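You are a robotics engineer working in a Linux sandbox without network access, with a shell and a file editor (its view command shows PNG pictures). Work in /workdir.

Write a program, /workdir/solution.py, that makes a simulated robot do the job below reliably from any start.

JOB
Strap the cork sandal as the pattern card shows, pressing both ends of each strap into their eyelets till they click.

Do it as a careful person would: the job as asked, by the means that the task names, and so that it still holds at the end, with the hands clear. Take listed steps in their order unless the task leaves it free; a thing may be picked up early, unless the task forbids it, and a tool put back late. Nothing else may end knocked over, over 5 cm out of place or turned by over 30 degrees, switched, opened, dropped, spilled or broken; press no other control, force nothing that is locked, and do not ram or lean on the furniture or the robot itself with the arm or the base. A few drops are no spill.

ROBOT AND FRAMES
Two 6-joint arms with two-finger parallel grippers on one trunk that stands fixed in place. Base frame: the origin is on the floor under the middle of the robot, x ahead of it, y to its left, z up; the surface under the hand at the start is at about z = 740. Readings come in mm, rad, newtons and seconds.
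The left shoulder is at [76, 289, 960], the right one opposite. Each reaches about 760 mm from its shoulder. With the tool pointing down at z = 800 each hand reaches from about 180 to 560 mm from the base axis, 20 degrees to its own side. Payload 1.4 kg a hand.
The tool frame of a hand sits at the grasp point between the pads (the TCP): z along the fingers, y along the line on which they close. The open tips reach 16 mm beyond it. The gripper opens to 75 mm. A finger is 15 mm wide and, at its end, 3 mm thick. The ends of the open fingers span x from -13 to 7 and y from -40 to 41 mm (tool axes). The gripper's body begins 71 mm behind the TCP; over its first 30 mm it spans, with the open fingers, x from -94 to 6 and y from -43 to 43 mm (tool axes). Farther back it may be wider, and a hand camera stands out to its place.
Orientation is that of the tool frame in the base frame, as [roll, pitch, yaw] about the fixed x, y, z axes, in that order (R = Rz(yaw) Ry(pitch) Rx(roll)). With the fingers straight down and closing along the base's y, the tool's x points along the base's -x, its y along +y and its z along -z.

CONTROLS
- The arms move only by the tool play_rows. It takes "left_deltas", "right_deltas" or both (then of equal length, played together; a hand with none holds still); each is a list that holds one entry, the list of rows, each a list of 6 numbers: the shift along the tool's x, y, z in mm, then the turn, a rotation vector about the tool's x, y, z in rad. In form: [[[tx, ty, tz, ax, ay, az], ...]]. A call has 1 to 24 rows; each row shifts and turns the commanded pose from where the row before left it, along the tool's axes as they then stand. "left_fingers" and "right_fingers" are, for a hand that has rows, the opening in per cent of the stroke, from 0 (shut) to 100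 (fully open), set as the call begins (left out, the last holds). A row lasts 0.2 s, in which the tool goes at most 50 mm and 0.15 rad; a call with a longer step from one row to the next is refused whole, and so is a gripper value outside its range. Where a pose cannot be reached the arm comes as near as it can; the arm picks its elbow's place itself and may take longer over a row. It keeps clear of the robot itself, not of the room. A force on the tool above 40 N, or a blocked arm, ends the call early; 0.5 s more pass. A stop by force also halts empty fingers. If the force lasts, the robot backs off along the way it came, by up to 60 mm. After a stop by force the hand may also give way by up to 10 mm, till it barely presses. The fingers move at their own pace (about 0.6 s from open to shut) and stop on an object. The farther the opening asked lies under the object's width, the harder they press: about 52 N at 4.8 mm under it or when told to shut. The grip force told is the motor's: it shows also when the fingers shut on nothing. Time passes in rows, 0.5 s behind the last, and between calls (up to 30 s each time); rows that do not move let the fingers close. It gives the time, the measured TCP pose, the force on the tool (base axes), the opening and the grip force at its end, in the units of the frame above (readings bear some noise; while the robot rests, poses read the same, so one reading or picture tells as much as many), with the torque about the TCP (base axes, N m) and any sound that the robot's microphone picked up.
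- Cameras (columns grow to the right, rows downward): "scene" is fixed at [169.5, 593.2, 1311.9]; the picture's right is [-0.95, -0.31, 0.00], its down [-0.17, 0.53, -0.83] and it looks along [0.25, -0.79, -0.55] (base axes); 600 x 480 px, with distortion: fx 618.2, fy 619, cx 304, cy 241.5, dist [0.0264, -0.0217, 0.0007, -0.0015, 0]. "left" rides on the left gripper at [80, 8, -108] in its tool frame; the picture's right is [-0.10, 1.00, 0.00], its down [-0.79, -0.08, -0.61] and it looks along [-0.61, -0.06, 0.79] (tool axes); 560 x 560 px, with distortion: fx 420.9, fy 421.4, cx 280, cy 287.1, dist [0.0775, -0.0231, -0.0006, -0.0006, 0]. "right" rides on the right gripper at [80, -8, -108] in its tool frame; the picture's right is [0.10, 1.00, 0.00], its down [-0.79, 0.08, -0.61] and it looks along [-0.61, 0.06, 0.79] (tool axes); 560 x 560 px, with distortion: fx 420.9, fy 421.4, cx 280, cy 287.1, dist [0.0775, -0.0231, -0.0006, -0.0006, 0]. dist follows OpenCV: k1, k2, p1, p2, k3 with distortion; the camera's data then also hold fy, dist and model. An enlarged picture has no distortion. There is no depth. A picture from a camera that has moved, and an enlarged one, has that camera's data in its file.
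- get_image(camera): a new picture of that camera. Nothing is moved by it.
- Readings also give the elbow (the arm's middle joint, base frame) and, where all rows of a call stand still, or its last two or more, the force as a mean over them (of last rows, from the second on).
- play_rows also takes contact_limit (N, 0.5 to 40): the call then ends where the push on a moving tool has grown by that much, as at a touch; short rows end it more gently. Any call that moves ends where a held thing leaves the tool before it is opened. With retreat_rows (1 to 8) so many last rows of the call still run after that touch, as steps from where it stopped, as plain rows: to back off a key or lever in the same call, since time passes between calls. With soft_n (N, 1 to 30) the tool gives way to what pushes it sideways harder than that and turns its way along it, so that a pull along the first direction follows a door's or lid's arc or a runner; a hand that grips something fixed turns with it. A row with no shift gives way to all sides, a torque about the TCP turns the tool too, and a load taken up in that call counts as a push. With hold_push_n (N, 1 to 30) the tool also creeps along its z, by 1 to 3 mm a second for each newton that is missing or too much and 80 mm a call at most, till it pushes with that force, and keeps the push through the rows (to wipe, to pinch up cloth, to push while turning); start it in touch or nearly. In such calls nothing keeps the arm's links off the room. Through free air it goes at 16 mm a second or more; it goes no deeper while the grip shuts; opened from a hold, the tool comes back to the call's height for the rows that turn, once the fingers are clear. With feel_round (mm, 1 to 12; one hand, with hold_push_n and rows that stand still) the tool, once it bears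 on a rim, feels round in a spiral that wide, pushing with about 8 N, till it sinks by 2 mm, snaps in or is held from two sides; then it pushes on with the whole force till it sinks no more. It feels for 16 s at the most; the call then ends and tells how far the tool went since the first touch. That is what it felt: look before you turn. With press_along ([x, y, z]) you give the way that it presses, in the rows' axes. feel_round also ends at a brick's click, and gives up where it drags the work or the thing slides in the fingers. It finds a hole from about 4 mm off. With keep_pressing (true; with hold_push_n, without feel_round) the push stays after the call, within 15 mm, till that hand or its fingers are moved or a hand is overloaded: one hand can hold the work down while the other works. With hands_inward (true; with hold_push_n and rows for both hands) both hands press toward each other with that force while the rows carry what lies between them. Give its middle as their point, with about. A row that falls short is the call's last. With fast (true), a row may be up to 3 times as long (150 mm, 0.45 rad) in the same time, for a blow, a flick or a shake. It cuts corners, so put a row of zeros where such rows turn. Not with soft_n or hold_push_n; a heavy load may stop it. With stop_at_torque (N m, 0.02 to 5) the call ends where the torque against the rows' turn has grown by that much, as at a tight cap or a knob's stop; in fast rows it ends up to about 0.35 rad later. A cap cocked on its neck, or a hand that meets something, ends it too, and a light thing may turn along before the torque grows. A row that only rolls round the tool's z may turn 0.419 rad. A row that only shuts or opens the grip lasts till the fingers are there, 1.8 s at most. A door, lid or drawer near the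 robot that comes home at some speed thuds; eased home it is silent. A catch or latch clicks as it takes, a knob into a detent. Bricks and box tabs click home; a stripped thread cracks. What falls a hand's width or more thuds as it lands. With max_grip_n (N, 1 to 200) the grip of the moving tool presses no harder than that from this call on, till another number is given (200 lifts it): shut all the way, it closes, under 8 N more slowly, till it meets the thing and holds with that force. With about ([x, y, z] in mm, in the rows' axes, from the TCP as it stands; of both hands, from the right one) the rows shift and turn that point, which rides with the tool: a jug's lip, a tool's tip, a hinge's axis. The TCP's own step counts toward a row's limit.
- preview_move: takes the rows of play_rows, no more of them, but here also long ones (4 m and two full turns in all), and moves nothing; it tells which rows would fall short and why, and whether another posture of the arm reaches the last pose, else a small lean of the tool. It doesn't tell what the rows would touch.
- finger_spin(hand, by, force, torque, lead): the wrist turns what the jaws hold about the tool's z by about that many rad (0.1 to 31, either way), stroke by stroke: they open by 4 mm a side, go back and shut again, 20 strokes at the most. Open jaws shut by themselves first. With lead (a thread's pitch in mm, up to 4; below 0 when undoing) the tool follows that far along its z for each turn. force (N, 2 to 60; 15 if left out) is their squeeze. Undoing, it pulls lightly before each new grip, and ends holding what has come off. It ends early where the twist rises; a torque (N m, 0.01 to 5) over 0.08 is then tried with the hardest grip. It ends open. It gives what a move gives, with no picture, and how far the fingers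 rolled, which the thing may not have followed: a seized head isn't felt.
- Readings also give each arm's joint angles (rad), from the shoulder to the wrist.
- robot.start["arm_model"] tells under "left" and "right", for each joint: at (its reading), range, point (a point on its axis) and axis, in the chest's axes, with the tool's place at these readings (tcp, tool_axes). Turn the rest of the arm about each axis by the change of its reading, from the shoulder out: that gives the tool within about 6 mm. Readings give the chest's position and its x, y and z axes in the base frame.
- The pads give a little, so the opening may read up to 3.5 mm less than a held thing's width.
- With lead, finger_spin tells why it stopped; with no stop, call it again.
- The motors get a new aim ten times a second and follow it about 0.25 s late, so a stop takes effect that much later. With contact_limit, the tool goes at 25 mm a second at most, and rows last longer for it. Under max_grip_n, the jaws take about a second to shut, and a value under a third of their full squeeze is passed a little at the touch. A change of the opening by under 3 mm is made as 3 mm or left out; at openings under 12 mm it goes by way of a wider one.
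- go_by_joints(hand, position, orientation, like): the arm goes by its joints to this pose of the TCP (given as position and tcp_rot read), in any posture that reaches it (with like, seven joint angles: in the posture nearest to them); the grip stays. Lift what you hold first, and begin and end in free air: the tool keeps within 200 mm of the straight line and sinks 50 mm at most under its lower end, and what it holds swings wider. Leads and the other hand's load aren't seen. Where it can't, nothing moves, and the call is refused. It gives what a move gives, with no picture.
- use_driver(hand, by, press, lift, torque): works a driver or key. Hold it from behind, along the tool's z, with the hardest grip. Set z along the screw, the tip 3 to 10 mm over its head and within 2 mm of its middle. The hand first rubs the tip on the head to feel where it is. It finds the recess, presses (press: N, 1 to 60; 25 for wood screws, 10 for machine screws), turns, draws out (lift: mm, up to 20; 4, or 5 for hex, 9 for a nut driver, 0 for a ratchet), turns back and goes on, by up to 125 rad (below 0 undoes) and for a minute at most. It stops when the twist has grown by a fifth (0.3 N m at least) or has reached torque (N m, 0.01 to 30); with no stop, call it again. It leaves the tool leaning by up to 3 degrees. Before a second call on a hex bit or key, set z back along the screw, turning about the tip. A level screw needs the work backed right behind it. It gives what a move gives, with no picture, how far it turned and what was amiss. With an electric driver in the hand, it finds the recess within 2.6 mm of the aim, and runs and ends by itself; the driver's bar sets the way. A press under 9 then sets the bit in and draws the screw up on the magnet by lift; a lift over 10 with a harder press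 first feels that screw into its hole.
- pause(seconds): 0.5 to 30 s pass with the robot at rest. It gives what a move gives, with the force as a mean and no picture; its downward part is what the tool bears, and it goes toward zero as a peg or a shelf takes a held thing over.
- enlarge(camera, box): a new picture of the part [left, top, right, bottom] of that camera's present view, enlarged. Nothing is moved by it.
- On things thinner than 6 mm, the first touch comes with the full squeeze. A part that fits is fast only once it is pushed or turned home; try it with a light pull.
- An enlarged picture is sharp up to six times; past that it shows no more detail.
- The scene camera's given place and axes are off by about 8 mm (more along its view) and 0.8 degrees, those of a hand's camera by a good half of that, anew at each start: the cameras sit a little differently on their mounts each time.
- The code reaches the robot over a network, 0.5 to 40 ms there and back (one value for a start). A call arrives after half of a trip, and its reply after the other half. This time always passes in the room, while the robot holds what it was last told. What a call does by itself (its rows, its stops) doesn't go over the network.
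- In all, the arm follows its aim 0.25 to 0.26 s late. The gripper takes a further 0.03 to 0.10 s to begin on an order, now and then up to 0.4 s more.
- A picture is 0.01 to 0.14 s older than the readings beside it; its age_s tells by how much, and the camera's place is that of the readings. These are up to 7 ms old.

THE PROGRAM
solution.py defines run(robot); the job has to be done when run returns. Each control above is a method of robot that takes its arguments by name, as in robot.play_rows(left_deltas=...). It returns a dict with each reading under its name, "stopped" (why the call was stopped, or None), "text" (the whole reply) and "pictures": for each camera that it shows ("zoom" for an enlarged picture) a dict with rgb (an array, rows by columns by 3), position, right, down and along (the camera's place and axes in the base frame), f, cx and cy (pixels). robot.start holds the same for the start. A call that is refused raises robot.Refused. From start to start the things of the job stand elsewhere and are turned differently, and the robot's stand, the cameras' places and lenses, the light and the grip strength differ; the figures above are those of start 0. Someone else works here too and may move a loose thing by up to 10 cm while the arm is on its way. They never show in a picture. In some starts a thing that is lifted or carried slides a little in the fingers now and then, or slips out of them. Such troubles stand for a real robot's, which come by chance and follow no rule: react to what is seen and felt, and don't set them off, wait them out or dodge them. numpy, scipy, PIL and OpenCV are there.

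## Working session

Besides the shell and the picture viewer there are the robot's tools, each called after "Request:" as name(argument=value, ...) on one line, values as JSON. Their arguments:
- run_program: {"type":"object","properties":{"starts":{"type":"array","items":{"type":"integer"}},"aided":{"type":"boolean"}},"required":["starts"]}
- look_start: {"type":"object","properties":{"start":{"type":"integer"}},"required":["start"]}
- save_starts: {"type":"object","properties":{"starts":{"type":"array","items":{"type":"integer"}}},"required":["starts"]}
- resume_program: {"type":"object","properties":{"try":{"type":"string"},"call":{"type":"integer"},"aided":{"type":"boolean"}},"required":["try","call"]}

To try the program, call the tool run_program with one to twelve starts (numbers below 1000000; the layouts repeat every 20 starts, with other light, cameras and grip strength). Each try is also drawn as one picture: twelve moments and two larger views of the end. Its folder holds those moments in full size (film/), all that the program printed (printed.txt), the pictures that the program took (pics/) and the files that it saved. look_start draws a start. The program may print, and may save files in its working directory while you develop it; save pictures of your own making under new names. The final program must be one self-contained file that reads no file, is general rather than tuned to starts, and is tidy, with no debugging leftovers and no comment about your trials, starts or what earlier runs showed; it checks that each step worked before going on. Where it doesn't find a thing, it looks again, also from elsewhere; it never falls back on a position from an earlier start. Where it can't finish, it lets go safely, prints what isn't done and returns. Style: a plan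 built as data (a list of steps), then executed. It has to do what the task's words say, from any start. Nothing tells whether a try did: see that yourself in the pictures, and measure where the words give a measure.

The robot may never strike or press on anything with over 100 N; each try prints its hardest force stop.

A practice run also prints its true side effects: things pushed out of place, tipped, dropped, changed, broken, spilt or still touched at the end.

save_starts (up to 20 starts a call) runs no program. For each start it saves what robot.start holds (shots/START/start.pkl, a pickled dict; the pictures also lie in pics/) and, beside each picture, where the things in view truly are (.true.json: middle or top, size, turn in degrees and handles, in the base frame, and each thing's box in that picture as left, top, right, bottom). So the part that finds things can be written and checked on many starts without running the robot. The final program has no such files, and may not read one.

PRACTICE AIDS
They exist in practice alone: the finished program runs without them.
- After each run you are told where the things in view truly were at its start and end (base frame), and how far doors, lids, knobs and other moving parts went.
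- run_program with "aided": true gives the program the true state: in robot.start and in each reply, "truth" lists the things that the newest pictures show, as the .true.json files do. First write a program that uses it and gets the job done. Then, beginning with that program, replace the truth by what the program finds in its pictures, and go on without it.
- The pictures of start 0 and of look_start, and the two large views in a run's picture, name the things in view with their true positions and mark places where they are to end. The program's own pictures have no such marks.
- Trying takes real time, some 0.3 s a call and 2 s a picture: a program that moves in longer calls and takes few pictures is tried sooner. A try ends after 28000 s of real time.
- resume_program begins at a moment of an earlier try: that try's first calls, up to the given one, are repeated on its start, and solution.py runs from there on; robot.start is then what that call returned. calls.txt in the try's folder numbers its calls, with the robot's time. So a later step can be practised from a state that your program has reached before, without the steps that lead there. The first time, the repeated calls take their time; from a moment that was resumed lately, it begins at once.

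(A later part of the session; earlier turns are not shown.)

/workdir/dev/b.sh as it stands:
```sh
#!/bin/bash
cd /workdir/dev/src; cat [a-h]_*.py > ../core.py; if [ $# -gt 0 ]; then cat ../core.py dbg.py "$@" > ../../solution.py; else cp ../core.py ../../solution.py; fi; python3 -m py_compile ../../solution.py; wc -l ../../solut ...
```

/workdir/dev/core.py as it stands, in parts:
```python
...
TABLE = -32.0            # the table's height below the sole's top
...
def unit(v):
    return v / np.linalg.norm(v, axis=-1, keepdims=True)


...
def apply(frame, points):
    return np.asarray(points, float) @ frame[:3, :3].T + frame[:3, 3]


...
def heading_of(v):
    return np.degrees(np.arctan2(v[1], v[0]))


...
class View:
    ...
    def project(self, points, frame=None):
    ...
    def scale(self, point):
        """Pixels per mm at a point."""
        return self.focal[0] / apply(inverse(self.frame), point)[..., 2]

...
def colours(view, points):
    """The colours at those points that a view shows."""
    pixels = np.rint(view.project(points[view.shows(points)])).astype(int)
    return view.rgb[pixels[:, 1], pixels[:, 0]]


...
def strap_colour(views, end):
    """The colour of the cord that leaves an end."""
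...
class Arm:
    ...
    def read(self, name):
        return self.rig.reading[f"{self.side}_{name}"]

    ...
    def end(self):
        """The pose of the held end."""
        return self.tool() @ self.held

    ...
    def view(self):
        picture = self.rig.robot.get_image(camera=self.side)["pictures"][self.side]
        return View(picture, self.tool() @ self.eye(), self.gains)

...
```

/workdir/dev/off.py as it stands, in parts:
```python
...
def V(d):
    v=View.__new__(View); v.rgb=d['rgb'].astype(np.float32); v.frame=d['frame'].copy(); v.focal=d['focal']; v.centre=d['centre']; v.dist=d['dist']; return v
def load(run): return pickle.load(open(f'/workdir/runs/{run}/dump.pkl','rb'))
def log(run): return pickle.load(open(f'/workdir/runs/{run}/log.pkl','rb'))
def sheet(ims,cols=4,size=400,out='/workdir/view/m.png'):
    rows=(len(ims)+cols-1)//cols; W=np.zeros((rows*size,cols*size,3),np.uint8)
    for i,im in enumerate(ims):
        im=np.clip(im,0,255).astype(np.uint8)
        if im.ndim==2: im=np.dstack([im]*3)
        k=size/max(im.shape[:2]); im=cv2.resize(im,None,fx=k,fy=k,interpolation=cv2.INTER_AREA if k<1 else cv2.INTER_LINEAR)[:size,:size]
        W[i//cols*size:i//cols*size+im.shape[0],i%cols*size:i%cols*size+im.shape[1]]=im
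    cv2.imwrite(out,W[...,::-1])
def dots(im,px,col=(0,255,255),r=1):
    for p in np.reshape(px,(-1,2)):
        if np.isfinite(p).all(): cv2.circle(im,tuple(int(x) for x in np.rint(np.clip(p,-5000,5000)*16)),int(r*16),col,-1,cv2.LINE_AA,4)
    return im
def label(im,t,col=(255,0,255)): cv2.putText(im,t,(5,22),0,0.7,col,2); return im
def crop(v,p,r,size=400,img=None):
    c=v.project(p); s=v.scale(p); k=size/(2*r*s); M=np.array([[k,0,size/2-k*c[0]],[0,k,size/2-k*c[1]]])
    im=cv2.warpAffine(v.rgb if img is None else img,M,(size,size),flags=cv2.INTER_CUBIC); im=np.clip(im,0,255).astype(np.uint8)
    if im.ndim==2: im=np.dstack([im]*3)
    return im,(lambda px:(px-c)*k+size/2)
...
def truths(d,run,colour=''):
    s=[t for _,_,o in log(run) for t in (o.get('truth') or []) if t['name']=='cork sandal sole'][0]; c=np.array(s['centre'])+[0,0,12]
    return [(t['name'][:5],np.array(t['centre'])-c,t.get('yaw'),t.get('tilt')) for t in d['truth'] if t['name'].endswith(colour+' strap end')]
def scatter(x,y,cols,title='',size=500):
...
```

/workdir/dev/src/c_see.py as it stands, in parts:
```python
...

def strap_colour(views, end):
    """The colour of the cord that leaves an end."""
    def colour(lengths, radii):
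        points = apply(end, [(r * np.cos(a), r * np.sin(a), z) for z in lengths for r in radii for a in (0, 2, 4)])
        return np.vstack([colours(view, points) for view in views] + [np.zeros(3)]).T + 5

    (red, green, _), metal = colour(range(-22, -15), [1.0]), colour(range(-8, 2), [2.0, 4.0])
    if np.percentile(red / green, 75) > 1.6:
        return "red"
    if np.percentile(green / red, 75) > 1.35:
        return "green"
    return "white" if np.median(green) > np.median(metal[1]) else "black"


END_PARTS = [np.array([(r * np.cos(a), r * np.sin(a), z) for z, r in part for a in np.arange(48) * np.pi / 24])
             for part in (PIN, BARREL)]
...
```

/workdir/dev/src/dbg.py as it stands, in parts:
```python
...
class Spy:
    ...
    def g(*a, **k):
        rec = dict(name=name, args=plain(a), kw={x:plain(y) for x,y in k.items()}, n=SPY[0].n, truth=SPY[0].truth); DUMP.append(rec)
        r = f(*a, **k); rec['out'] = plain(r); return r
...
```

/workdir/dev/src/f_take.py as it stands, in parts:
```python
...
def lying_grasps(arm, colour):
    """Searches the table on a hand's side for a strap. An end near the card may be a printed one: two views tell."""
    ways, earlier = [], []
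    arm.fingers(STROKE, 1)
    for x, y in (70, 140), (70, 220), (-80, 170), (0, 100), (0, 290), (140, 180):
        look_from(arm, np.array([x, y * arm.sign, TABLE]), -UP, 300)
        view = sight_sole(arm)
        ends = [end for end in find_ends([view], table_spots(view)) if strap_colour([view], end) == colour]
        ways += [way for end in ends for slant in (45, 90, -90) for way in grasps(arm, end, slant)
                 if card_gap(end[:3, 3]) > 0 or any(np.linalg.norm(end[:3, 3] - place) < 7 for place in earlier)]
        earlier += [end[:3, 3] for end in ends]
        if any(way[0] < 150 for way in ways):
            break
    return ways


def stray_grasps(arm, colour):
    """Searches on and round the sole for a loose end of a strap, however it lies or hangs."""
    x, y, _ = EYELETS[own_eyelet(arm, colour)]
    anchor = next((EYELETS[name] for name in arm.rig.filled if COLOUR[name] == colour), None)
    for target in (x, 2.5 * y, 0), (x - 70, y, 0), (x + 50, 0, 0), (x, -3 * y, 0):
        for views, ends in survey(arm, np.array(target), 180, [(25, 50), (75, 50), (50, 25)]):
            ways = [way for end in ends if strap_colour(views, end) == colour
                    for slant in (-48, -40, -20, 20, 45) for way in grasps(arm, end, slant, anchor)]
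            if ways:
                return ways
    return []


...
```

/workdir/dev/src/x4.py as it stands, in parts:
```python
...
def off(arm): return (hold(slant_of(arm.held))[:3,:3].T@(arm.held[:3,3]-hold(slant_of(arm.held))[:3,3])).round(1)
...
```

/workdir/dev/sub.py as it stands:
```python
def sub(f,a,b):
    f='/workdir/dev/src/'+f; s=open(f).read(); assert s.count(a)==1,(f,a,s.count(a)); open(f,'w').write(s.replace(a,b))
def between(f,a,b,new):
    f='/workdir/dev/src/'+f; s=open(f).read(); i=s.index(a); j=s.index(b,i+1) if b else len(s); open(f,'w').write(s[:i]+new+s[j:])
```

Request:
run_program(starts=[8,4,3,18], aided=true)

```text
start 8: the program ran to its end; ended at 1092 s after 887 calls; force stops 0; side effects: none; picture: runs/046_start8/film.png
truly, at the start (base frame, mm): red strap middle [417.0, -209.0, 744.0]; red strap end middle [338.0, -202.0, 746.0], turned -94.0 degrees; red strap end middle [496.0, -214.0, 746.0], turned -94.0 degrees; white strap middle [399.0, 86.0, 744.0]; white strap end middle [311.0, 94.0, 746.0], turned -95.0 degrees; white strap end middle [486.0, 79.0, 746.0], turned -95.0 degrees; green strap middle [436.0, -292.0, 744.0]; green strap end middle [341.0, -268.0, 746.0], turned -104.0 degrees; green strap end middle [531.0, -315.0, 746.0], turned -104.0 degrees; black strap middle [418.0, -21.0, 743.0]; black strap end middle [310.0, 3.0, 746.0], turned -102.0 degrees; black strap end middle [526.0, -44.0, 746.0], turned -102.0 degrees; heel tip middle [346.0, 164.0, 762.0], turned 180.0 degrees; cork sandal sole middle [435.0, -119.0, 760.0], turned 0.0 degrees; heel plate middle [424.0, 164.0, 759.0], turned 180.0 degrees; cork filler middle [357.0, 252.0, 759.0], turned -180.0 degrees
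truly, at the end (base frame, mm): red strap middle [495.0, -114.0, 809.0]; red strap end middle [509.0, -84.0, 775.0], turned -104.0 degrees; red strap end middle [465.0, -153.0, 775.0], turned 161.0 degrees; white strap middle [491.0, -117.0, 818.0]; white strap end middle [509.0, -149.0, 775.0], turned -59.0 degrees; white strap end middle [465.0, -87.0, 775.0], turned 47.0 degrees; green strap middle [422.0, -118.0, 827.0]; green strap end middle [420.0, -102.0, 775.0], turned -142.0 degrees; green strap end middle [421.0, -145.0, 775.0], turned -160.0 degrees; black strap middle [361.0, -128.0, 831.0]; black strap end middle [366.0, -141.0, 775.0], turned -25.0 degrees; black strap end middle [366.0, -98.0, 775.0], turned -35.0 degrees; unsoled court shoe middle [425.0, 371.0, 830.0], turned -180.0 degrees; stretcher handle middle [250.0, -538.0, 766.0], turned 90.0 degrees; parts board middle [425.0, 212.0, 752.0], turned -90.0 degrees; rubber tread middle [487.0, 252.0, 760.0], turned -180.0 degrees
FAULT red lead alone
Could not take the red strap's other end: the end slipped from the right hand
Could not take the red strap's other end: a hand fell short of its pose
Could not clear the hands: the right hand has no free way
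Could not take the red strap's other end: the fingers missed the barrel
Could not clear the hands: the left hand has no free way
FAULT white lead both
Could not press the white strap's first end in: the end slipped from the left hand
FAULT green escort both
Could not press the green strap's first end in: the end slipped from the left hand
FAULT black tethered
Could not press the black strap's other end in: the end slipped from the right hand
All straps are in.
887 calls

start 4: the program ran to its end; ended at 2479 s after 1877 calls; force stops 0; side effects: none; picture: runs/046_start4/film.png
truly, at the start (base frame, mm): red strap middle [448.0, -173.0, 744.0]; red strap end middle [369.0, -173.0, 746.0], turned -90.0 degrees; red strap end middle [527.0, -172.0, 746.0], turned -90.0 degrees; white strap middle [512.0, 130.0, 744.0]; white strap end middle [433.0, 92.0, 746.0], turned -65.0 degrees; white strap end middle [591.0, 168.0, 746.0], turned -64.0 degrees; green strap middle [408.0, -216.0, 744.0]; green strap end middle [311.0, -227.0, 746.0], turned -83.0 degrees; green strap end middle [505.0, -204.0, 746.0], turned -83.0 degrees; black strap middle [457.0, 29.0, 743.0]; black strap end middle [347.0, 32.0, 746.0], turned -91.0 degrees; black strap end middle [568.0, 27.0, 746.0], turned -91.0 degrees; heel tip middle [346.0, 214.0, 762.0], turned -180.0 degrees; heel plate middle [424.0, 214.0, 759.0], turned -180.0 degrees; cork sandal sole middle [435.0, -69.0, 760.0], turned 0.0 degrees; block heel middle [499.0, 214.0, 764.0], turned -180.0 degrees
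truly, at the end (base frame, mm): red strap middle [489.0, -67.0, 814.0]; red strap end middle [508.0, -34.0, 775.0], turned -175.0 degrees; red strap end middle [464.0, -102.0, 775.0], turned -128.0 degrees; white strap middle [396.0, -229.0, 744.0]; white strap end middle [386.0, -142.0, 746.0], turned -173.0 degrees; white strap end middle [406.0, -317.0, 746.0], turned -174.0 degrees; green strap middle [421.0, -66.0, 826.0]; green strap end middle [419.0, -52.0, 775.0], turned -150.0 degrees; green strap end middle [420.0, -94.0, 775.0], turned -176.0 degrees; black strap middle [488.0, -74.0, 831.0]; black strap end middle [508.0, -99.0, 775.0], turned -27.0 degrees; black strap end middle [464.0, -36.0, 775.0], turned -4.0 degrees; unsoled court shoe middle [425.0, 421.0, 830.0], turned -180.0 degrees; heel tip middle [346.0, 214.0, 762.0], turned -180.0 degrees; stretcher handle middle [250.0, -488.0, 766.0], turned 90.0 degrees; parts board middle [425.0, 262.0, 752.0], turned -90.0 degrees
FAULT red lead both
Could not press the red strap's first end in: it did not snap into eyelet 2R
Could not press the red strap's first end in: it did not snap into eyelet 2R
Could not press the red strap's first end in: it did not snap into eyelet 2R
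Could not press the red strap's first end in: the end over eyelet 2R was not seen well
FAULT white escort both
Could not press the white strap's first end in: the end slipped from the right hand
FAULT green tethered
Could not press the green strap's other end in: the end slipped from the left hand
FAULT black lead alone
Could not take the black strap's other end: the end slipped from the right hand
Could not pick up the black strap: no loose end of it was found within reach
Could not pick up the black strap: no loose end of it was found within reach
Could not pick up the black strap: the strap's end is no longer where it was seen
Could not pick up the black strap: no loose end of it was found within reach
Could not pick up the black strap: no loose end of it was found within reach
Not done: pick up the black strap; take the black strap's other end; press the black strap's first end in; press the black strap's other end in; confirm that all ends are in
1877 calls

start 3: the program ran to its end; ended at 1307 s after 1174 calls; force stops 1, the hardest at 44 N; side effects: none; picture: runs/046_start3/film.png
truly, at the start (base frame, mm): red strap middle [427.0, -227.0, 744.0]; red strap end middle [348.0, -222.0, 746.0], turned -93.0 degrees; red strap end middle [506.0, -231.0, 746.0], turned -93.0 degrees; white strap middle [448.0, 65.0, 744.0]; white strap end middle [363.0, 43.0, 746.0], turned -75.0 degrees; white strap end middle [533.0, 88.0, 746.0], turned -75.0 degrees; green strap middle [411.0, -287.0, 744.0]; green strap end middle [313.0, -295.0, 746.0], turned -85.0 degrees; green strap end middle [509.0, -278.0, 746.0], turned -85.0 degrees; black strap middle [417.0, 6.0, 743.0]; black strap end middle [310.0, 32.0, 746.0], turned -103.0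 degrees; black strap end middle [525.0, -20.0, 746.0], turned -103.0 degrees; heel tip middle [346.0, 164.0, 762.0], turned -180.0 degrees; cork sandal sole middle [435.0, -119.0, 760.0], turned 0.0 degrees; heel plate middle [424.0, 164.0, 759.0], turned -180.0 degrees; cork filler middle [357.0, 252.0, 759.0], turned -180.0 degrees
truly, at the end (base frame, mm): red strap middle [488.0, -117.0, 812.0]; red strap end middle [508.0, -84.0, 775.0], turned -178.0 degrees; red strap end middle [465.0, -152.0, 775.0], turned -167.0 degrees; white strap middle [490.0, -119.0, 819.0]; white strap end middle [509.0, -149.0, 775.0], turned -54.0 degrees; white strap end middle [464.0, -86.0, 775.0], turned 9.0 degrees; green strap middle [420.0, -119.0, 827.0]; green strap end middle [420.0, -102.0, 775.0], turned 175.0 degrees; green strap end middle [420.0, -144.0, 775.0], turned -108.0 degrees; black strap middle [371.0, -92.0, 815.0]; black strap end middle [362.0, -79.0, 769.0], turned -125.0 degrees; black strap end middle [366.0, -140.0, 775.0], turned 177.0 degrees; heel tip middle [346.0, 164.0, 762.0], turned -180.0 degrees; parts board middle [425.0, 212.0, 752.0], turned -90.0 degrees; stretcher handle middle [250.0, -538.0, 766.0], turned 90.0 degrees; heel plate middle [424.0, 164.0, 759.0], turned -180.0 degrees
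FAULT red escort both
Could not press the red strap's first end in: the end slipped from the left hand
FAULT white tethered
Could not press the white strap's other end in: the end slipped from the right hand
FAULT green lead alone
Could not take the green strap's other end: the end slipped from the right hand
FAULT black lead both
Could not press the black strap's first end in: the end slipped from the left hand
Could not take the black strap's other end: no end of the strap is within reach
Could not take the black strap's other end: no end of the strap is within reach
Could not clear the hands: a hand fell short of its pose
Could not take the black strap's other end: the fingers missed the barrel
Could not press the black strap's other end in: the end over eyelet 4L was not seen well
Could not press the black strap's other end in: the end over eyelet 4L was not seen well
Could not take the black strap's other end: the strap's end is no longer where it was seen
Could not take the black strap's other end: stopped in row 3 (left hand): the force on the tool passed its limit at 44 N (the readings are from after the stop); the commanded pose is now the measured one
Not done: take the black strap's other end; press the black strap's other end in; confirm that all ends are in
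1174 calls

start 18: the program ran to its end; ended at 997 s after 882 calls; force stops 0; side effects: none; picture: runs/046_start18/film.png
truly, at the start (base frame, mm): red strap middle [429.0, -50.0, 744.0]; red strap end middle [350.0, -48.0, 746.0], turned -91.0 degrees; red strap end middle [508.0, -50.0, 746.0], turned -91.0 degrees; white strap middle [443.0, 210.0, 744.0]; white strap end middle [356.0, 199.0, 746.0], turned -82.0 degrees; white strap end middle [530.0, 223.0, 746.0], turned -82.0 degrees; green strap middle [470.0, -159.0, 744.0]; green strap end middle [379.0, -195.0, 746.0], turned -68.0 degrees; green strap end middle [561.0, -122.0, 746.0], turned -68.0 degrees; black strap middle [418.0, 154.0, 743.0]; black strap end middle [308.0, 171.0, 746.0], turned -99.0 degrees; black strap end middle [527.0, 138.0, 746.0], turned -99.0 degrees; heel tip middle [346.0, 314.0, 762.0], turned 180.0 degrees; heel plate middle [424.0, 314.0, 759.0], turned 180.0 degrees; cork sandal sole middle [435.0, 31.0, 760.0], turned 0.0 degrees; cork filler middle [357.0, 402.0, 759.0], turned -180.0 degrees
truly, at the end (base frame, mm): red strap middle [488.0, 31.0, 812.0]; red strap end middle [508.0, 65.0, 775.0], turned 157.0 degrees; red strap end middle [464.0, -3.0, 775.0], turned -166.0 degrees; white strap middle [490.0, 31.0, 818.0]; white strap end middle [464.0, 63.0, 775.0], turned -120.0 degrees; white strap end middle [508.0, 0.0, 775.0], turned 121.0 degrees; green strap middle [421.0, 30.0, 828.0]; green strap end middle [419.0, 47.0, 775.0], turned -153.0 degrees; green strap end middle [420.0, 5.0, 775.0], turned -153.0 degrees; black strap middle [364.0, 19.0, 831.0]; black strap end middle [365.0, 9.0, 775.0], turned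 -39.0 degrees; black strap end middle [366.0, 51.0, 775.0], turned -23.0 degrees; stretcher handle middle [250.0, -388.0, 766.0], turned 90.0 degrees; unsoled court shoe middle [425.0, 521.0, 830.0], turned -180.0 degrees; spindle rest middle [250.0, -490.0, 752.0], turned -90.0 degrees; heel block middle [470.0, -330.0, 762.0], turned -90.0 degrees
FAULT red tethered
Could not press the red strap's other end in: the end slipped from the left hand
FAULT white lead alone
Could not take the white strap's other end: the end slipped from the left hand
Could not take the white strap's other end: no end of the strap is within reach
FAULT green lead both
Could not press the green strap's first end in: the end slipped from the right hand
FAULT black escort both
Could not press the black strap's first end in: the end slipped from the right hand
All straps are in.
882 calls
```

```bash
cd /workdir; grep -v "pred\|press [1-4]" runs/046_start4/trace.txt | cut -c1-170; python3 - <<'E'
import pickle,numpy as np
L=pickle.load(open('/workdir/runs/046_start4/log.pkl','rb'))
last={}
for i,(n,k,o) in enumerate(L):
    for t in o.get('truth') or []:
        if t['name'] in('white strap','black strap'):
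            c=np.array(t['centre'])
            if t['name'] not in last or np.linalg.norm(c-last[t['name']])>70: print(i,t['name'],c); last[t['name']]=c
E
```

```text
1 find the sole [] t 7.1 6
34 calibrate the left hand [] t 43.0 14
69 calibrate the right hand [] t 81.5 23
85 pick up the red strap [('right', 10.5, 45, [0.4, 0.0, 0.4])] t 104.8 27
109 take the red strap's other end [('left', 10.5, -40, [0.3, 0.0, 0.1]), ('right', 10.5, 45, [0.4, 0.0, 0.4])] t 143.7 39
FAULT lead both right 111
FAILED it did not snap into eyelet 2R
240 press the red strap's first end in [('left', 10.5, -40, [0.3, 0.0, 0.1]), ('right', 10.5, 50, [-1.6, -0.1, -1.0])] t 290.8 71
FAILED it did not snap into eyelet 2R
390 press the red strap's first end in [('left', 10.5, -40, [0.3, 0.0, 0.1]), ('right', 10.8, 50, [-0.6, 0.8, 1.8])] t 486.8 72
FAILED it did not snap into eyelet 2R
541 press the red strap's first end in [('left', 10.5, -40, [0.3, 0.0, 0.1]), ('right', 10.8, 50, [-0.7, 0.3, 3.3])] t 682.8 73
FAILED the end over eyelet 2R was not seen well
688 press the red strap's first end in [('left', 10.5, -40, [0.3, 0.0, 0.1]), ('right', 10.8, 50, [0.9, -1.4, 3.8])] t 871.0 84
712 take the red strap's other end [('left', 10.5, -40, [0.3, 0.0, 0.1]), ('right', 10.5, 45, [0.2, 0.0, 1.3])] t 905.6 92
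743 press the red strap's first end in [('left', 10.5, -40, [0.3, 0.0, 0.1])] t 944.8 96
782 press the red strap's other end in [] t 989.8 99
806 pick up the white strap [('left', 10.5, 45, [0.6, 0.0, -0.7])] t 1019.6 106
840 take the white strap's other end [('left', 10.5, 45, [0.6, 0.0, -0.7]), ('right', 10.5, -47, [-0.7, 0.0, -0.8])] t 1070.9 128
FAULT escort both right 844
FAILED the end slipped from the right hand
847 press the white strap's first end in [('left', 10.5, 45, [0.4, 0.1, -0.0])] t 1082.0 130
888 take the white strap's other end [('left', 10.5, 45, [0.4, 0.1, -0.0]), ('right', 10.5, -49, [-1.0, 0.0, -0.7])] t 1142.2 153
923 press the white strap's first end in [('right', 10.5, -49, [-1.0, 0.0, -0.7])] t 1183.9 157
963 press the white strap's other end in [] t 1232.5 161
980 pick up the green strap [('right', 10.5, 45, [1.3, 0.0, -0.9])] t 1256.6 164
1003 take the green strap's other end [('left', 10.5, -42, [-0.1, 0.0, -0.1]), ('right', 10.5, 45, [1.3, 0.0, -0.9])] t 1290.0 176
1057 press the green strap's first end in [('left', 10.5, -42, [-0.1, 0.0, -0.1])] t 1356.5 180
FAULT tethered left 1058
FAILED the end slipped from the left hand
1061 press the green strap's other end in [] t 1362.6 180
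1087 take the green strap's other end [('left', 10.5, -48, [0.7, 0.0, 1.0])] t 1394.2 185
1128 press the green strap's other end in [] t 1440.6 190
1263 pick up the black strap [('right', 10.5, 45, [0.6, 0.0, -0.5])] t 1607.8 250
FAULT lead alone right 1266
   [1267] ['heard: thud']
FAILED the end slipped from the right hand
1269 take the black strap's other end [] t 1617.7 250
FAILED no loose end of it was found within reach
1401 pick up the black strap [] t 1791.8 320
FAILED no loose end of it was found within reach
1529 pick up the black strap [] t 1974.0 404
FAILED the strap's end is no longer where it was seen
1617 pick up the black strap [] t 2089.0 453
FAILED no loose end of it was found within reach
1749 pick up the black strap [] t 2282.9 541
FAILED no loose end of it was found within reach
1877 pick up the black strap [] t 2478.6 639
0 white strap [512. 130. 744.]
0 black strap [457.  29. 743.]
806 black strap [476.  28. 833.]
808 black strap [385.   6. 859.]
812 black strap [358. -55. 887.]
841 black strap [474. -70. 933.]
842 black strap [473. -66. 863.]
853 black strap [393. -18. 866.]
868 black strap [384. -65. 945.]
889 black strap [470. -73. 932.]
890 black strap [471. -69. 861.]
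1263 white strap [489. 116. 837.]
1265 white strap [ 428. -247.  877.]
1267 white strap [ 396. -229.  744.]
```

```bash
cd /workdir; python3 - <<'E'
exec(open('/workdir/dev/off.py').read())
ims=[]
for d in load('046_start4'):
    if d['name']=='find_ends' and (782<d['n']<806):
        vs=[V(v) for v in d['args'][0]]; ims.append(vs[0].rgb)
        print(d['n'],[(e[:3,3].round(),round(heading_of(e[:3,2])),strap_colour(vs,e)) for e in d['out']],[(t[0],t[1]) for t in truths(d,'046_start4') if t[0][0] in 'wb'])
        for e in d['out']:
            im,f=crop(vs[0],e[:3,3],35); ims.append(label(im,strap_colour(vs,e)))
sheet(ims[:12],4,380)
E
```

```text
786 [(array([-89.,  99., -26.]), 179, 'black'), (array([131.,  94., -26.]), -1, 'black'), (array([ -4., 159., -26.]), -154, 'white'), (array([148., 231., -26.]), -154, 'black'), (array([ -3., 287., -26.]), -87, 'white')] [('white', array([ -2., 161., -26.])), ('white', array([156., 237., -26.])), ('black', array([-88., 101., -26.])), ('black', array([133.,  96., -26.]))]
789 [(array([ -4., 160., -26.]), -154, 'white'), (array([155., 235., -26.]), 26, 'white')] [('white', array([ -2., 161., -26.])), ('white', array([156., 237., -26.])), ('black', array([-88., 101., -26.])), ('black', array([133.,  96., -26.]))]
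792 [(array([-89., 100., -26.]), 179, 'black'), (array([ -3., 160., -26.]), -155, 'white'), (array([ -3., 291., -26.]), -178, 'black')] [('white', array([ -2., 161., -26.])), ('white', array([156., 237., -26.])), ('black', array([-88., 101., -26.])), ('black', array([133.,  96., -26.]))]
795 [(array([-89.,  98., -26.]), 179, 'black'), (array([130.,  93., -26.]), -1, 'white'), (array([ -4., 158., -26.]), -155, 'white')] [('white', array([ -2., 161., -26.])), ('white', array([156., 237., -26.])), ('black', array([-88., 101., -26.])), ('black', array([133.,  96., -26.]))]
```

View /workdir/view/m.png

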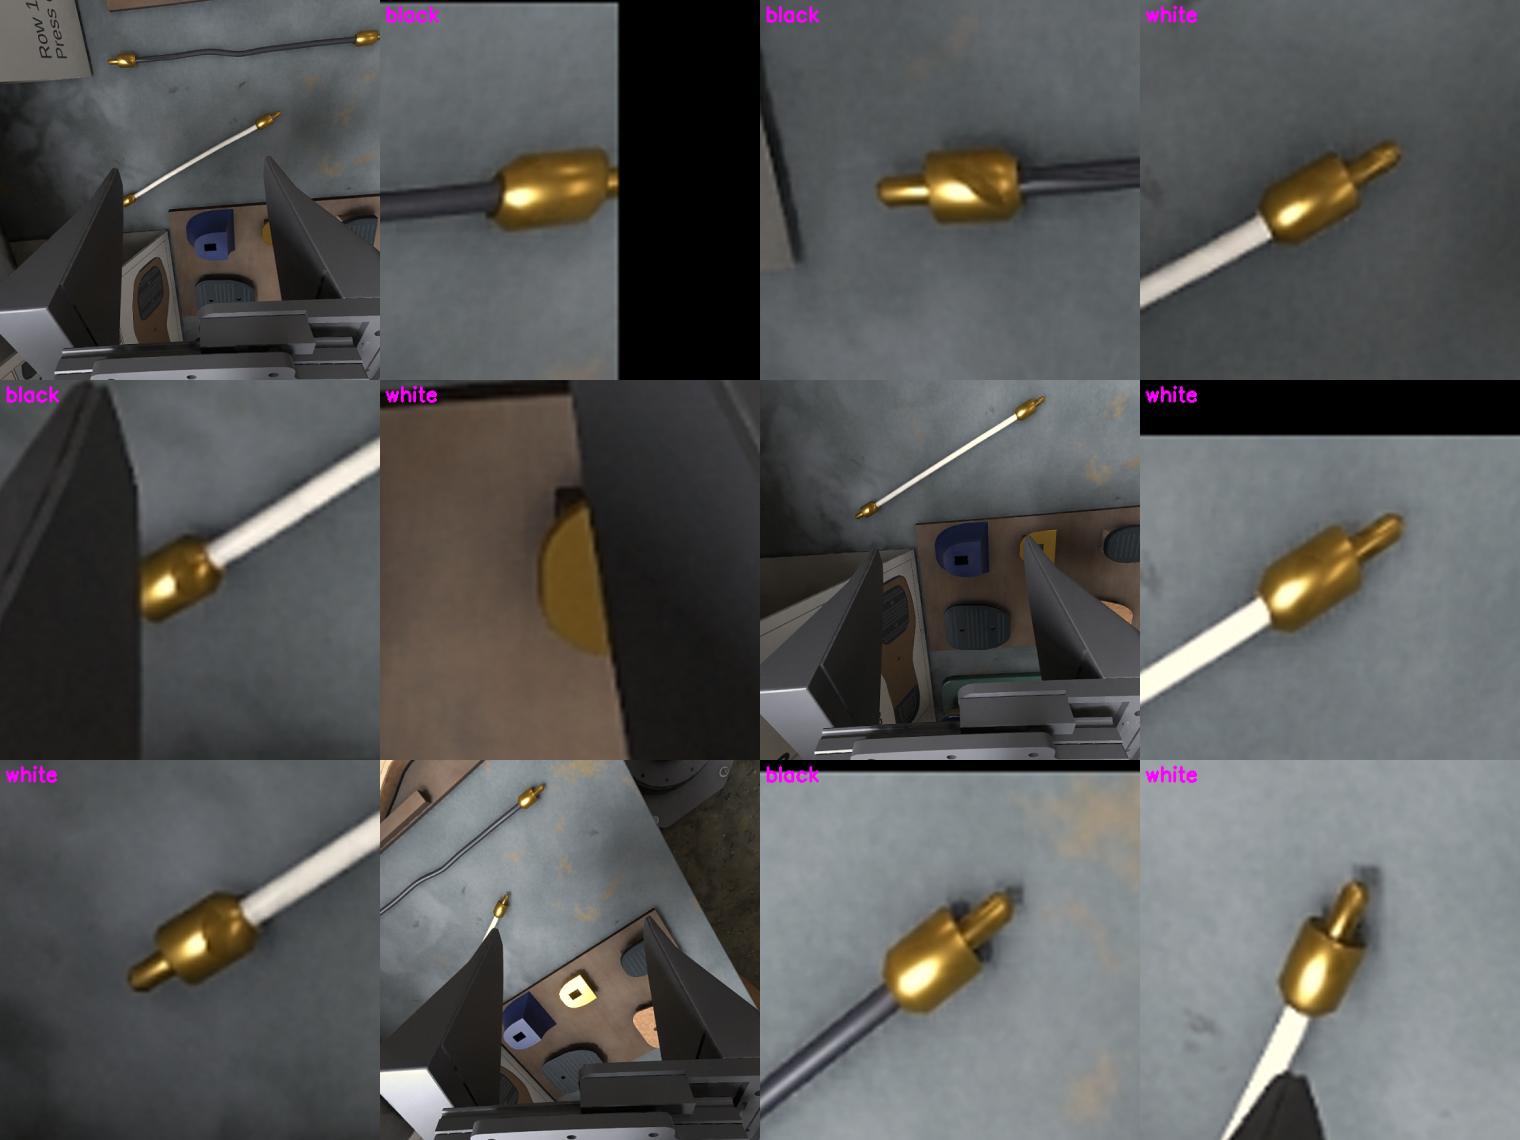

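```bash
cd /workdir; cat > dev/t64.py <<'E'
exec(open('/workdir/dev/off.py').read())
import os
out=[]
for r in sorted(glob.glob('runs/0[3-4]*')):
    if not os.path.exists(r+'/dump.pkl'): continue
    try: L=log(r[5:]); D=load(r[5:])
    except Exception: continue
    S=[t['centre'] for _,_,o in L for t in (o.get('truth') or []) if t['name']=='cork sandal sole']
    if not S: continue
    c=np.array(S[0])+[0,0,12]
    for d in D:
        if d['name']=='find_ends' and 'out' in d: vs=d['args'][0]; ends=d['out']; kind='wide%d'%len(vs)
        elif d['name']=='refit' and 'out' in d and d['args'][2]==0.01: vs=d['args'][0]; ends=[d['out'][0]]; kind='close'
        else: continue
        T=[(t['name'].split()[0],np.array(t['centre'])-c) for t in d['truth'] or [] if t['name'].endswith('strap end')]
        for e in ends:
            if not T: continue
            col,p=min(T,key=lambda t:np.linalg.norm(t[1]-e[:3,3]))
            if np.linalg.norm(p-e[:3,3])>6: continue
            small=[]
            for v in map(V,vs):
                px=v.project(e[:3,3]); R=int(50*v.scale(e[:3,3])); x0,y0=np.maximum(px.astype(int)-R,0)
                small.append(dict(view=True,rgb=v.rgb[y0:int(px[1])+R,x0:int(px[0])+R].astype(np.uint8),frame=v.frame,focal=v.focal,centre=v.centre-[x0,y0],dist=v.dist))
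            if all(s['rgb'].size for s in small): out.append((r[5:],d['n'],kind,col,e,small))
pickle.dump(out,open('dev/cols.pkl','wb')); print(len(out),collections.Counter((o[2],o[3]) for o in out))
E
python3 dev/t64.py; cat > dev/t65.py <<'E'
exec(open('/workdir/dev/off.py').read())
O=pickle.load(open('/workdir/dev/cols.pkl','rb')); F=[]
for r,n,kind,col,e,vs in O:
    vs=[V(v) for v in vs]; v=vs[-1]
    across=unit(np.cross(e[:3,2],e[:3,3]-v.frame[:3,3]))
    def C(zs,ys): 
        P=np.array([e[:3,3]+z*e[:3,2]+y*across for z in zs for y in ys]); c=colours(v,P); return c+5 if len(c) else np.full((1,3),np.nan)
    cord=C(range(-23,-15),np.linspace(-1.5,1.5,7)); metal=C(range(-8,2),np.linspace(-4,4,7)); back=C(range(-23,-15),(-8,-6,6,8))
    F.append(dict(r=r,n=n,kind=kind,col=col,old=strap_colour(vs,e),c25=np.percentile(cord[:,1],25),c50=np.median(cord[:,1]),m50=np.median(metal[:,1]),mr=np.median(metal[:,0]),b50=np.median(back[:,1]),warm=np.median(cord[:,0]/cord[:,2]),bwarm=np.median(back[:,0]/back[:,2])))
pickle.dump(F,open('/workdir/dev/colf.pkl','wb'))
print(collections.Counter((f['kind'],f['col'],f['old']) for f in F if f['col']!=f['old']))
ims=[]
for kind in 'wide1','wide2','close':
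    G=[f for f in F if f['kind']==kind and f['col'] in('white','black') and np.isfinite(f['c50']+f['m50']+f['b50'])]; cols=[(255,0,0) if f['col']=='white' else (0,0,0) for f in G]
    ims.append(scatter([np.log(f['c25']/f['m50']) for f in G],[np.log(f['warm']) for f in G],cols,kind+' c25/metal vs warm'))
    ims.append(scatter([np.log(f['c50']/f['m50']) for f in G],[np.log(f['c25']/f['b50']) for f in G],cols,kind+' c50/metal vs c25/back'))
sheet(ims[0::2]+ims[1::2],3,500)
E
python3 dev/t65.py
```

```text
1242 Counter({('wide1', 'black'): 175, ('close', 'black'): 175, ('close', 'red'): 136, ('wide1', 'white'): 127, ('wide1', 'green'): 124, ('close', 'white'): 122, ('close', 'green'): 119, ('wide2', 'white'): 83, ('wide2', 'black'): 67, ('wide1', 'red'): 51, ('wide2', 'red'): 39, ('wide2', 'green'): 24})
Counter({('close', 'white', 'black'): 18, ('close', 'black', 'white'): 8, ('wide1', 'black', 'white'): 5, ('wide1', 'white', 'black'): 4, ('wide1', 'green', 'black'): 3, ('wide2', 'black', 'white'): 3, ('wide2', 'red', 'black'): 1, ('wide1', 'green', 'white'): 1, ('wide1', 'red', 'black'): 1, ('close', 'green', 'black'): 1})
```

View /workdir/view/m.png

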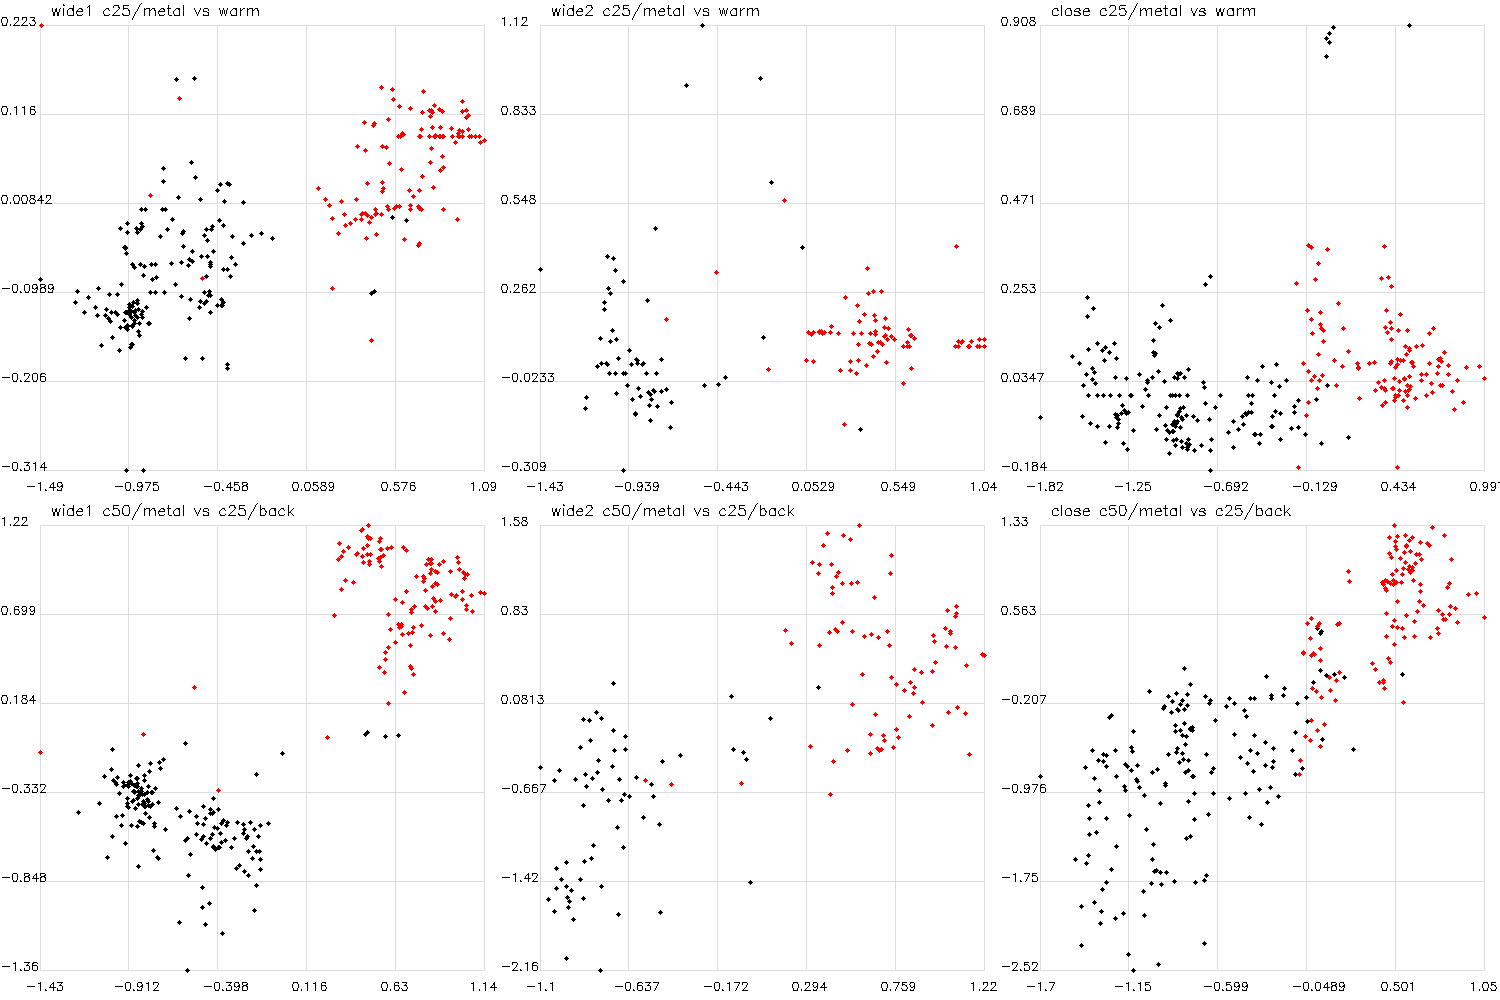

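```bash
cd /workdir; python3 - <<'E'
exec(open('/workdir/dev/off.py').read())
O=pickle.load(open('/workdir/dev/cols.pkl','rb')); F=pickle.load(open('/workdir/dev/colf.pkl','rb')); ims=[]
for o,f in zip(O,F):
    a,b=np.log(f['c50']/f['m50']),np.log(f['c25']/f['b50'])
    if f['kind']=='wide1' and (f['old']!=f['col'] or (f['col']=='black' and (a>-0.2 or b>-0.12)) or (f['col']=='white' and (a<0.28 or b<0.3))):
        v=V(o[5][0]); im,g=crop(v,o[4][:3,3],32); dots(im,g(v.project(apply(o[4],[[0,0,-16],[0,0,-22]]))),r=3)
        ims.append(label(im,f"{f['col'][0]}>{f['old'][0]} {a:.2f} {b:.2f} {f['r'][1:3]}_{f['r'][9:]}:{f['n']}"))
print(len(ims)); sheet(ims[:30],6,260)
E
```

```text
32
```

View /workdir/view/m.png

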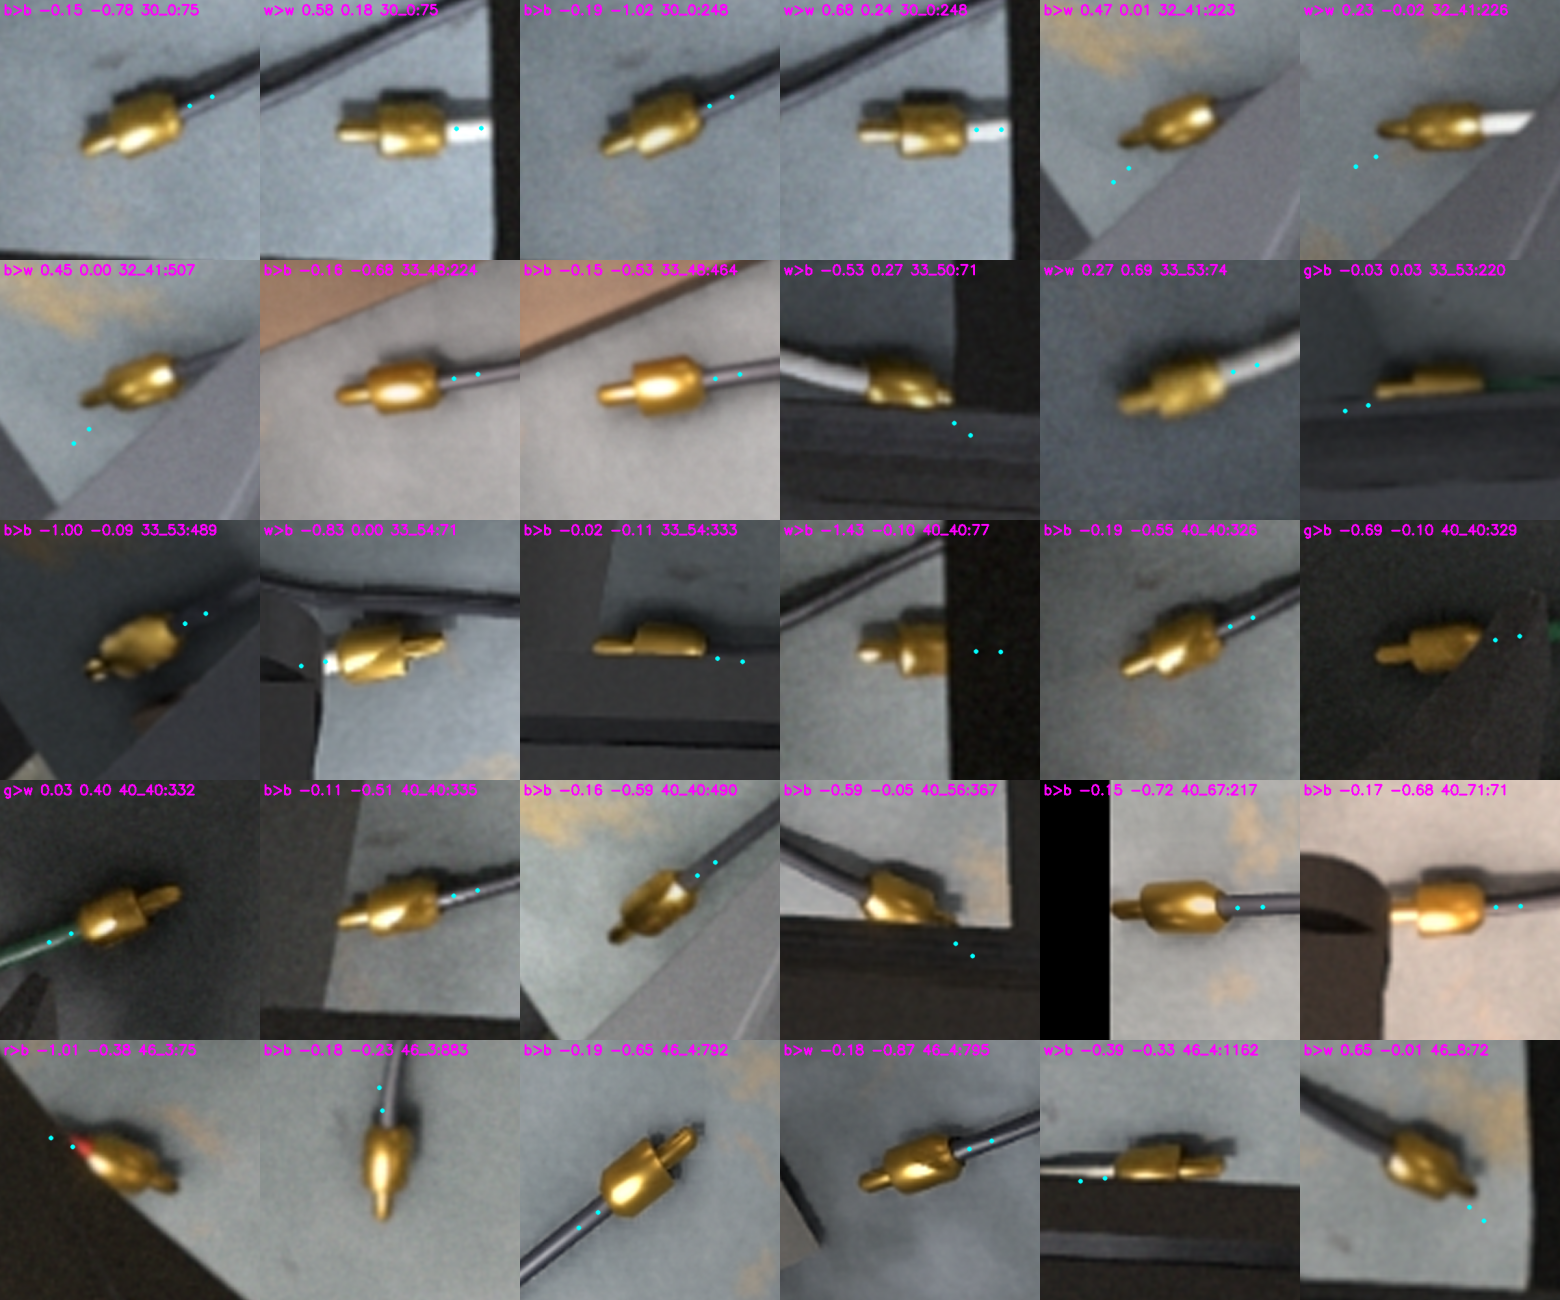

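```bash
cd /workdir; python3 - <<'E'
exec(open('/workdir/dev/sub.py').read())
between('c_see.py','def strap_colour(','END_PARTS','''def strap_colour(view, end):
    """The colour of the cord that leaves an end, or None if in doubt. Its dull side counts, as any cord may gleam."""
    def colour(lengths, offsets):
        points = np.array([end[:3, 3] + z * end[:3, 2] + y * across for z in lengths for y in offsets])
        return np.vstack([colours(view, points), np.zeros(3)]).T + 5

    across = unit(np.cross(end[:3, 2], end[:3, 3] - view.frame[:3, 3]))
    red, green, _ = colour(range(-23, -15), np.linspace(-1.5, 1.5, 7))
    metal = np.median(colour(range(-8, 2), np.linspace(-4, 4, 7))[1])
    table = np.median(colour(range(-23, -15), (-8, -6, 6, 8))[1]) * (end[2, 3] < TABLE + 9)
    dull = np.percentile(green, 25)
    if np.percentile(red / green, 75) > 1.6:
        return "red"
    if np.percentile(green / red, 75) > 1.35:
        return "green"
    return "white" if dull > 1.15 * max(metal, table) else "black" if dull < 0.9 * metal else None


''')
sub('f_take.py','strap_colour([view], end) == colour','strap_colour(view, end) == colour')
sub('f_take.py','for end in ends if strap_colour(views, end) == colour','for end in ends if {strap_colour(view, end) for view in views} - {None} == {colour}')
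E
dev/b.sh; cat > dev/t66.py <<'E'
exec(open('/workdir/dev/off.py').read())
O=pickle.load(open('/workdir/dev/cols.pkl','rb')); F=pickle.load(open('/workdir/dev/colf.pkl','rb')); C=collections.defaultdict(collections.Counter); ims=[]
for (r,n,kind,col,e,vs),f in zip(O,F):
    kind+='L' if e[2,3]<TABLE+9 else 'H'
    got=[strap_colour(V(v),e) for v in vs]; C[kind,col][tuple(got) if len(got)>1 else got[0]]+=1
    if kind=='closeL' and got[0]!=col:
        v=V(vs[0]); im,g=crop(v,e[:3,3],32); dots(im,g(v.project(apply(e,[[0,0,-16],[0,0,-22]]))),r=3); ims.append(label(im,f"{col[0]}>{got[0]} {r[1:3]}_{r[9:]}:{n}"))
for k in sorted(C): print(k,dict(C[k]))
for kind in 'wide1','close':
  for col in 'white','black':
    G=[(np.log(f['c25']/f['m50']),np.log(f['c25']/f['b50'])) for o,f in zip(O,F) if o[2]==kind and o[3]==col and o[4][2,3]<TABLE+9]
    print(kind,col,np.nanpercentile(G,[0,3,10,50,90,97,100],axis=0).T)
if ims: sheet(ims[:18],6,260)
E
python3 dev/t66.py
```

```text
1742 ../../solution.py
('closeH', 'black') {'black': 99}
('closeH', 'green') {'green': 64, 'black': 1}
('closeH', 'red') {'red': 75}
('closeH', 'white') {'white': 32, 'black': 8, None: 22}
('closeL', 'black') {'black': 65, None: 11}
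('closeL', 'green') {'green': 54}
('closeL', 'red') {'red': 61}
('closeL', 'white') {'white': 59, None: 1}
('wide1L', 'black') {'black': 171, None: 4}
('wide1L', 'green') {'green': 121, None: 1, 'black': 2}
('wide1L', 'red') {'red': 50, 'black': 1}
('wide1L', 'white') {'white': 121, None: 2, 'black': 4}
('wide2H', 'black') {('black', 'black'): 54, ('black', 'green'): 1, (None, 'black'): 2, ('white', 'black'): 2, (None, None): 1}
('wide2H', 'green') {('green', 'green'): 23}
('wide2H', 'red') {('red', 'black'): 1, ('red', 'red'): 35, ('red', None): 2, ('black', 'black'): 1}
('wide2H', 'white') {('white', 'white'): 30, ('white', 'black'): 3, ('black', 'white'): 1, ('white', None): 1}
('wide2L', 'black') {('black', 'black'): 5, ('black', 'red'): 1, ('black', 'white'): 1}
('wide2L', 'green') {('green', 'green'): 1}
('wide2L', 'white') {('white', None): 15, ('white', 'white'): 23, (None, 'white'): 6, (None, None): 4}
wide1 white [[-1.48 -0.02  0.3   0.66  0.96  1.04  1.09]
 [-0.33  0.14  0.42  0.87  1.08  1.15  1.22]]
wide1 black [[-1.49 -1.17 -1.04 -0.86 -0.41 -0.21  0.64]
 [-1.36 -1.   -0.72 -0.45 -0.25 -0.09  0.01]]
close white [[-0.06  0.2   0.34  0.52  0.77  0.9   1.  ]
 [ 0.36  0.39  0.49  0.94  1.22  1.26  1.33]]
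close black [[-1.82 -1.02 -0.95 -0.5  -0.02  0.03  0.52]
 [-1.21 -1.14 -0.95 -0.36  0.02  0.32  0.43]]
```

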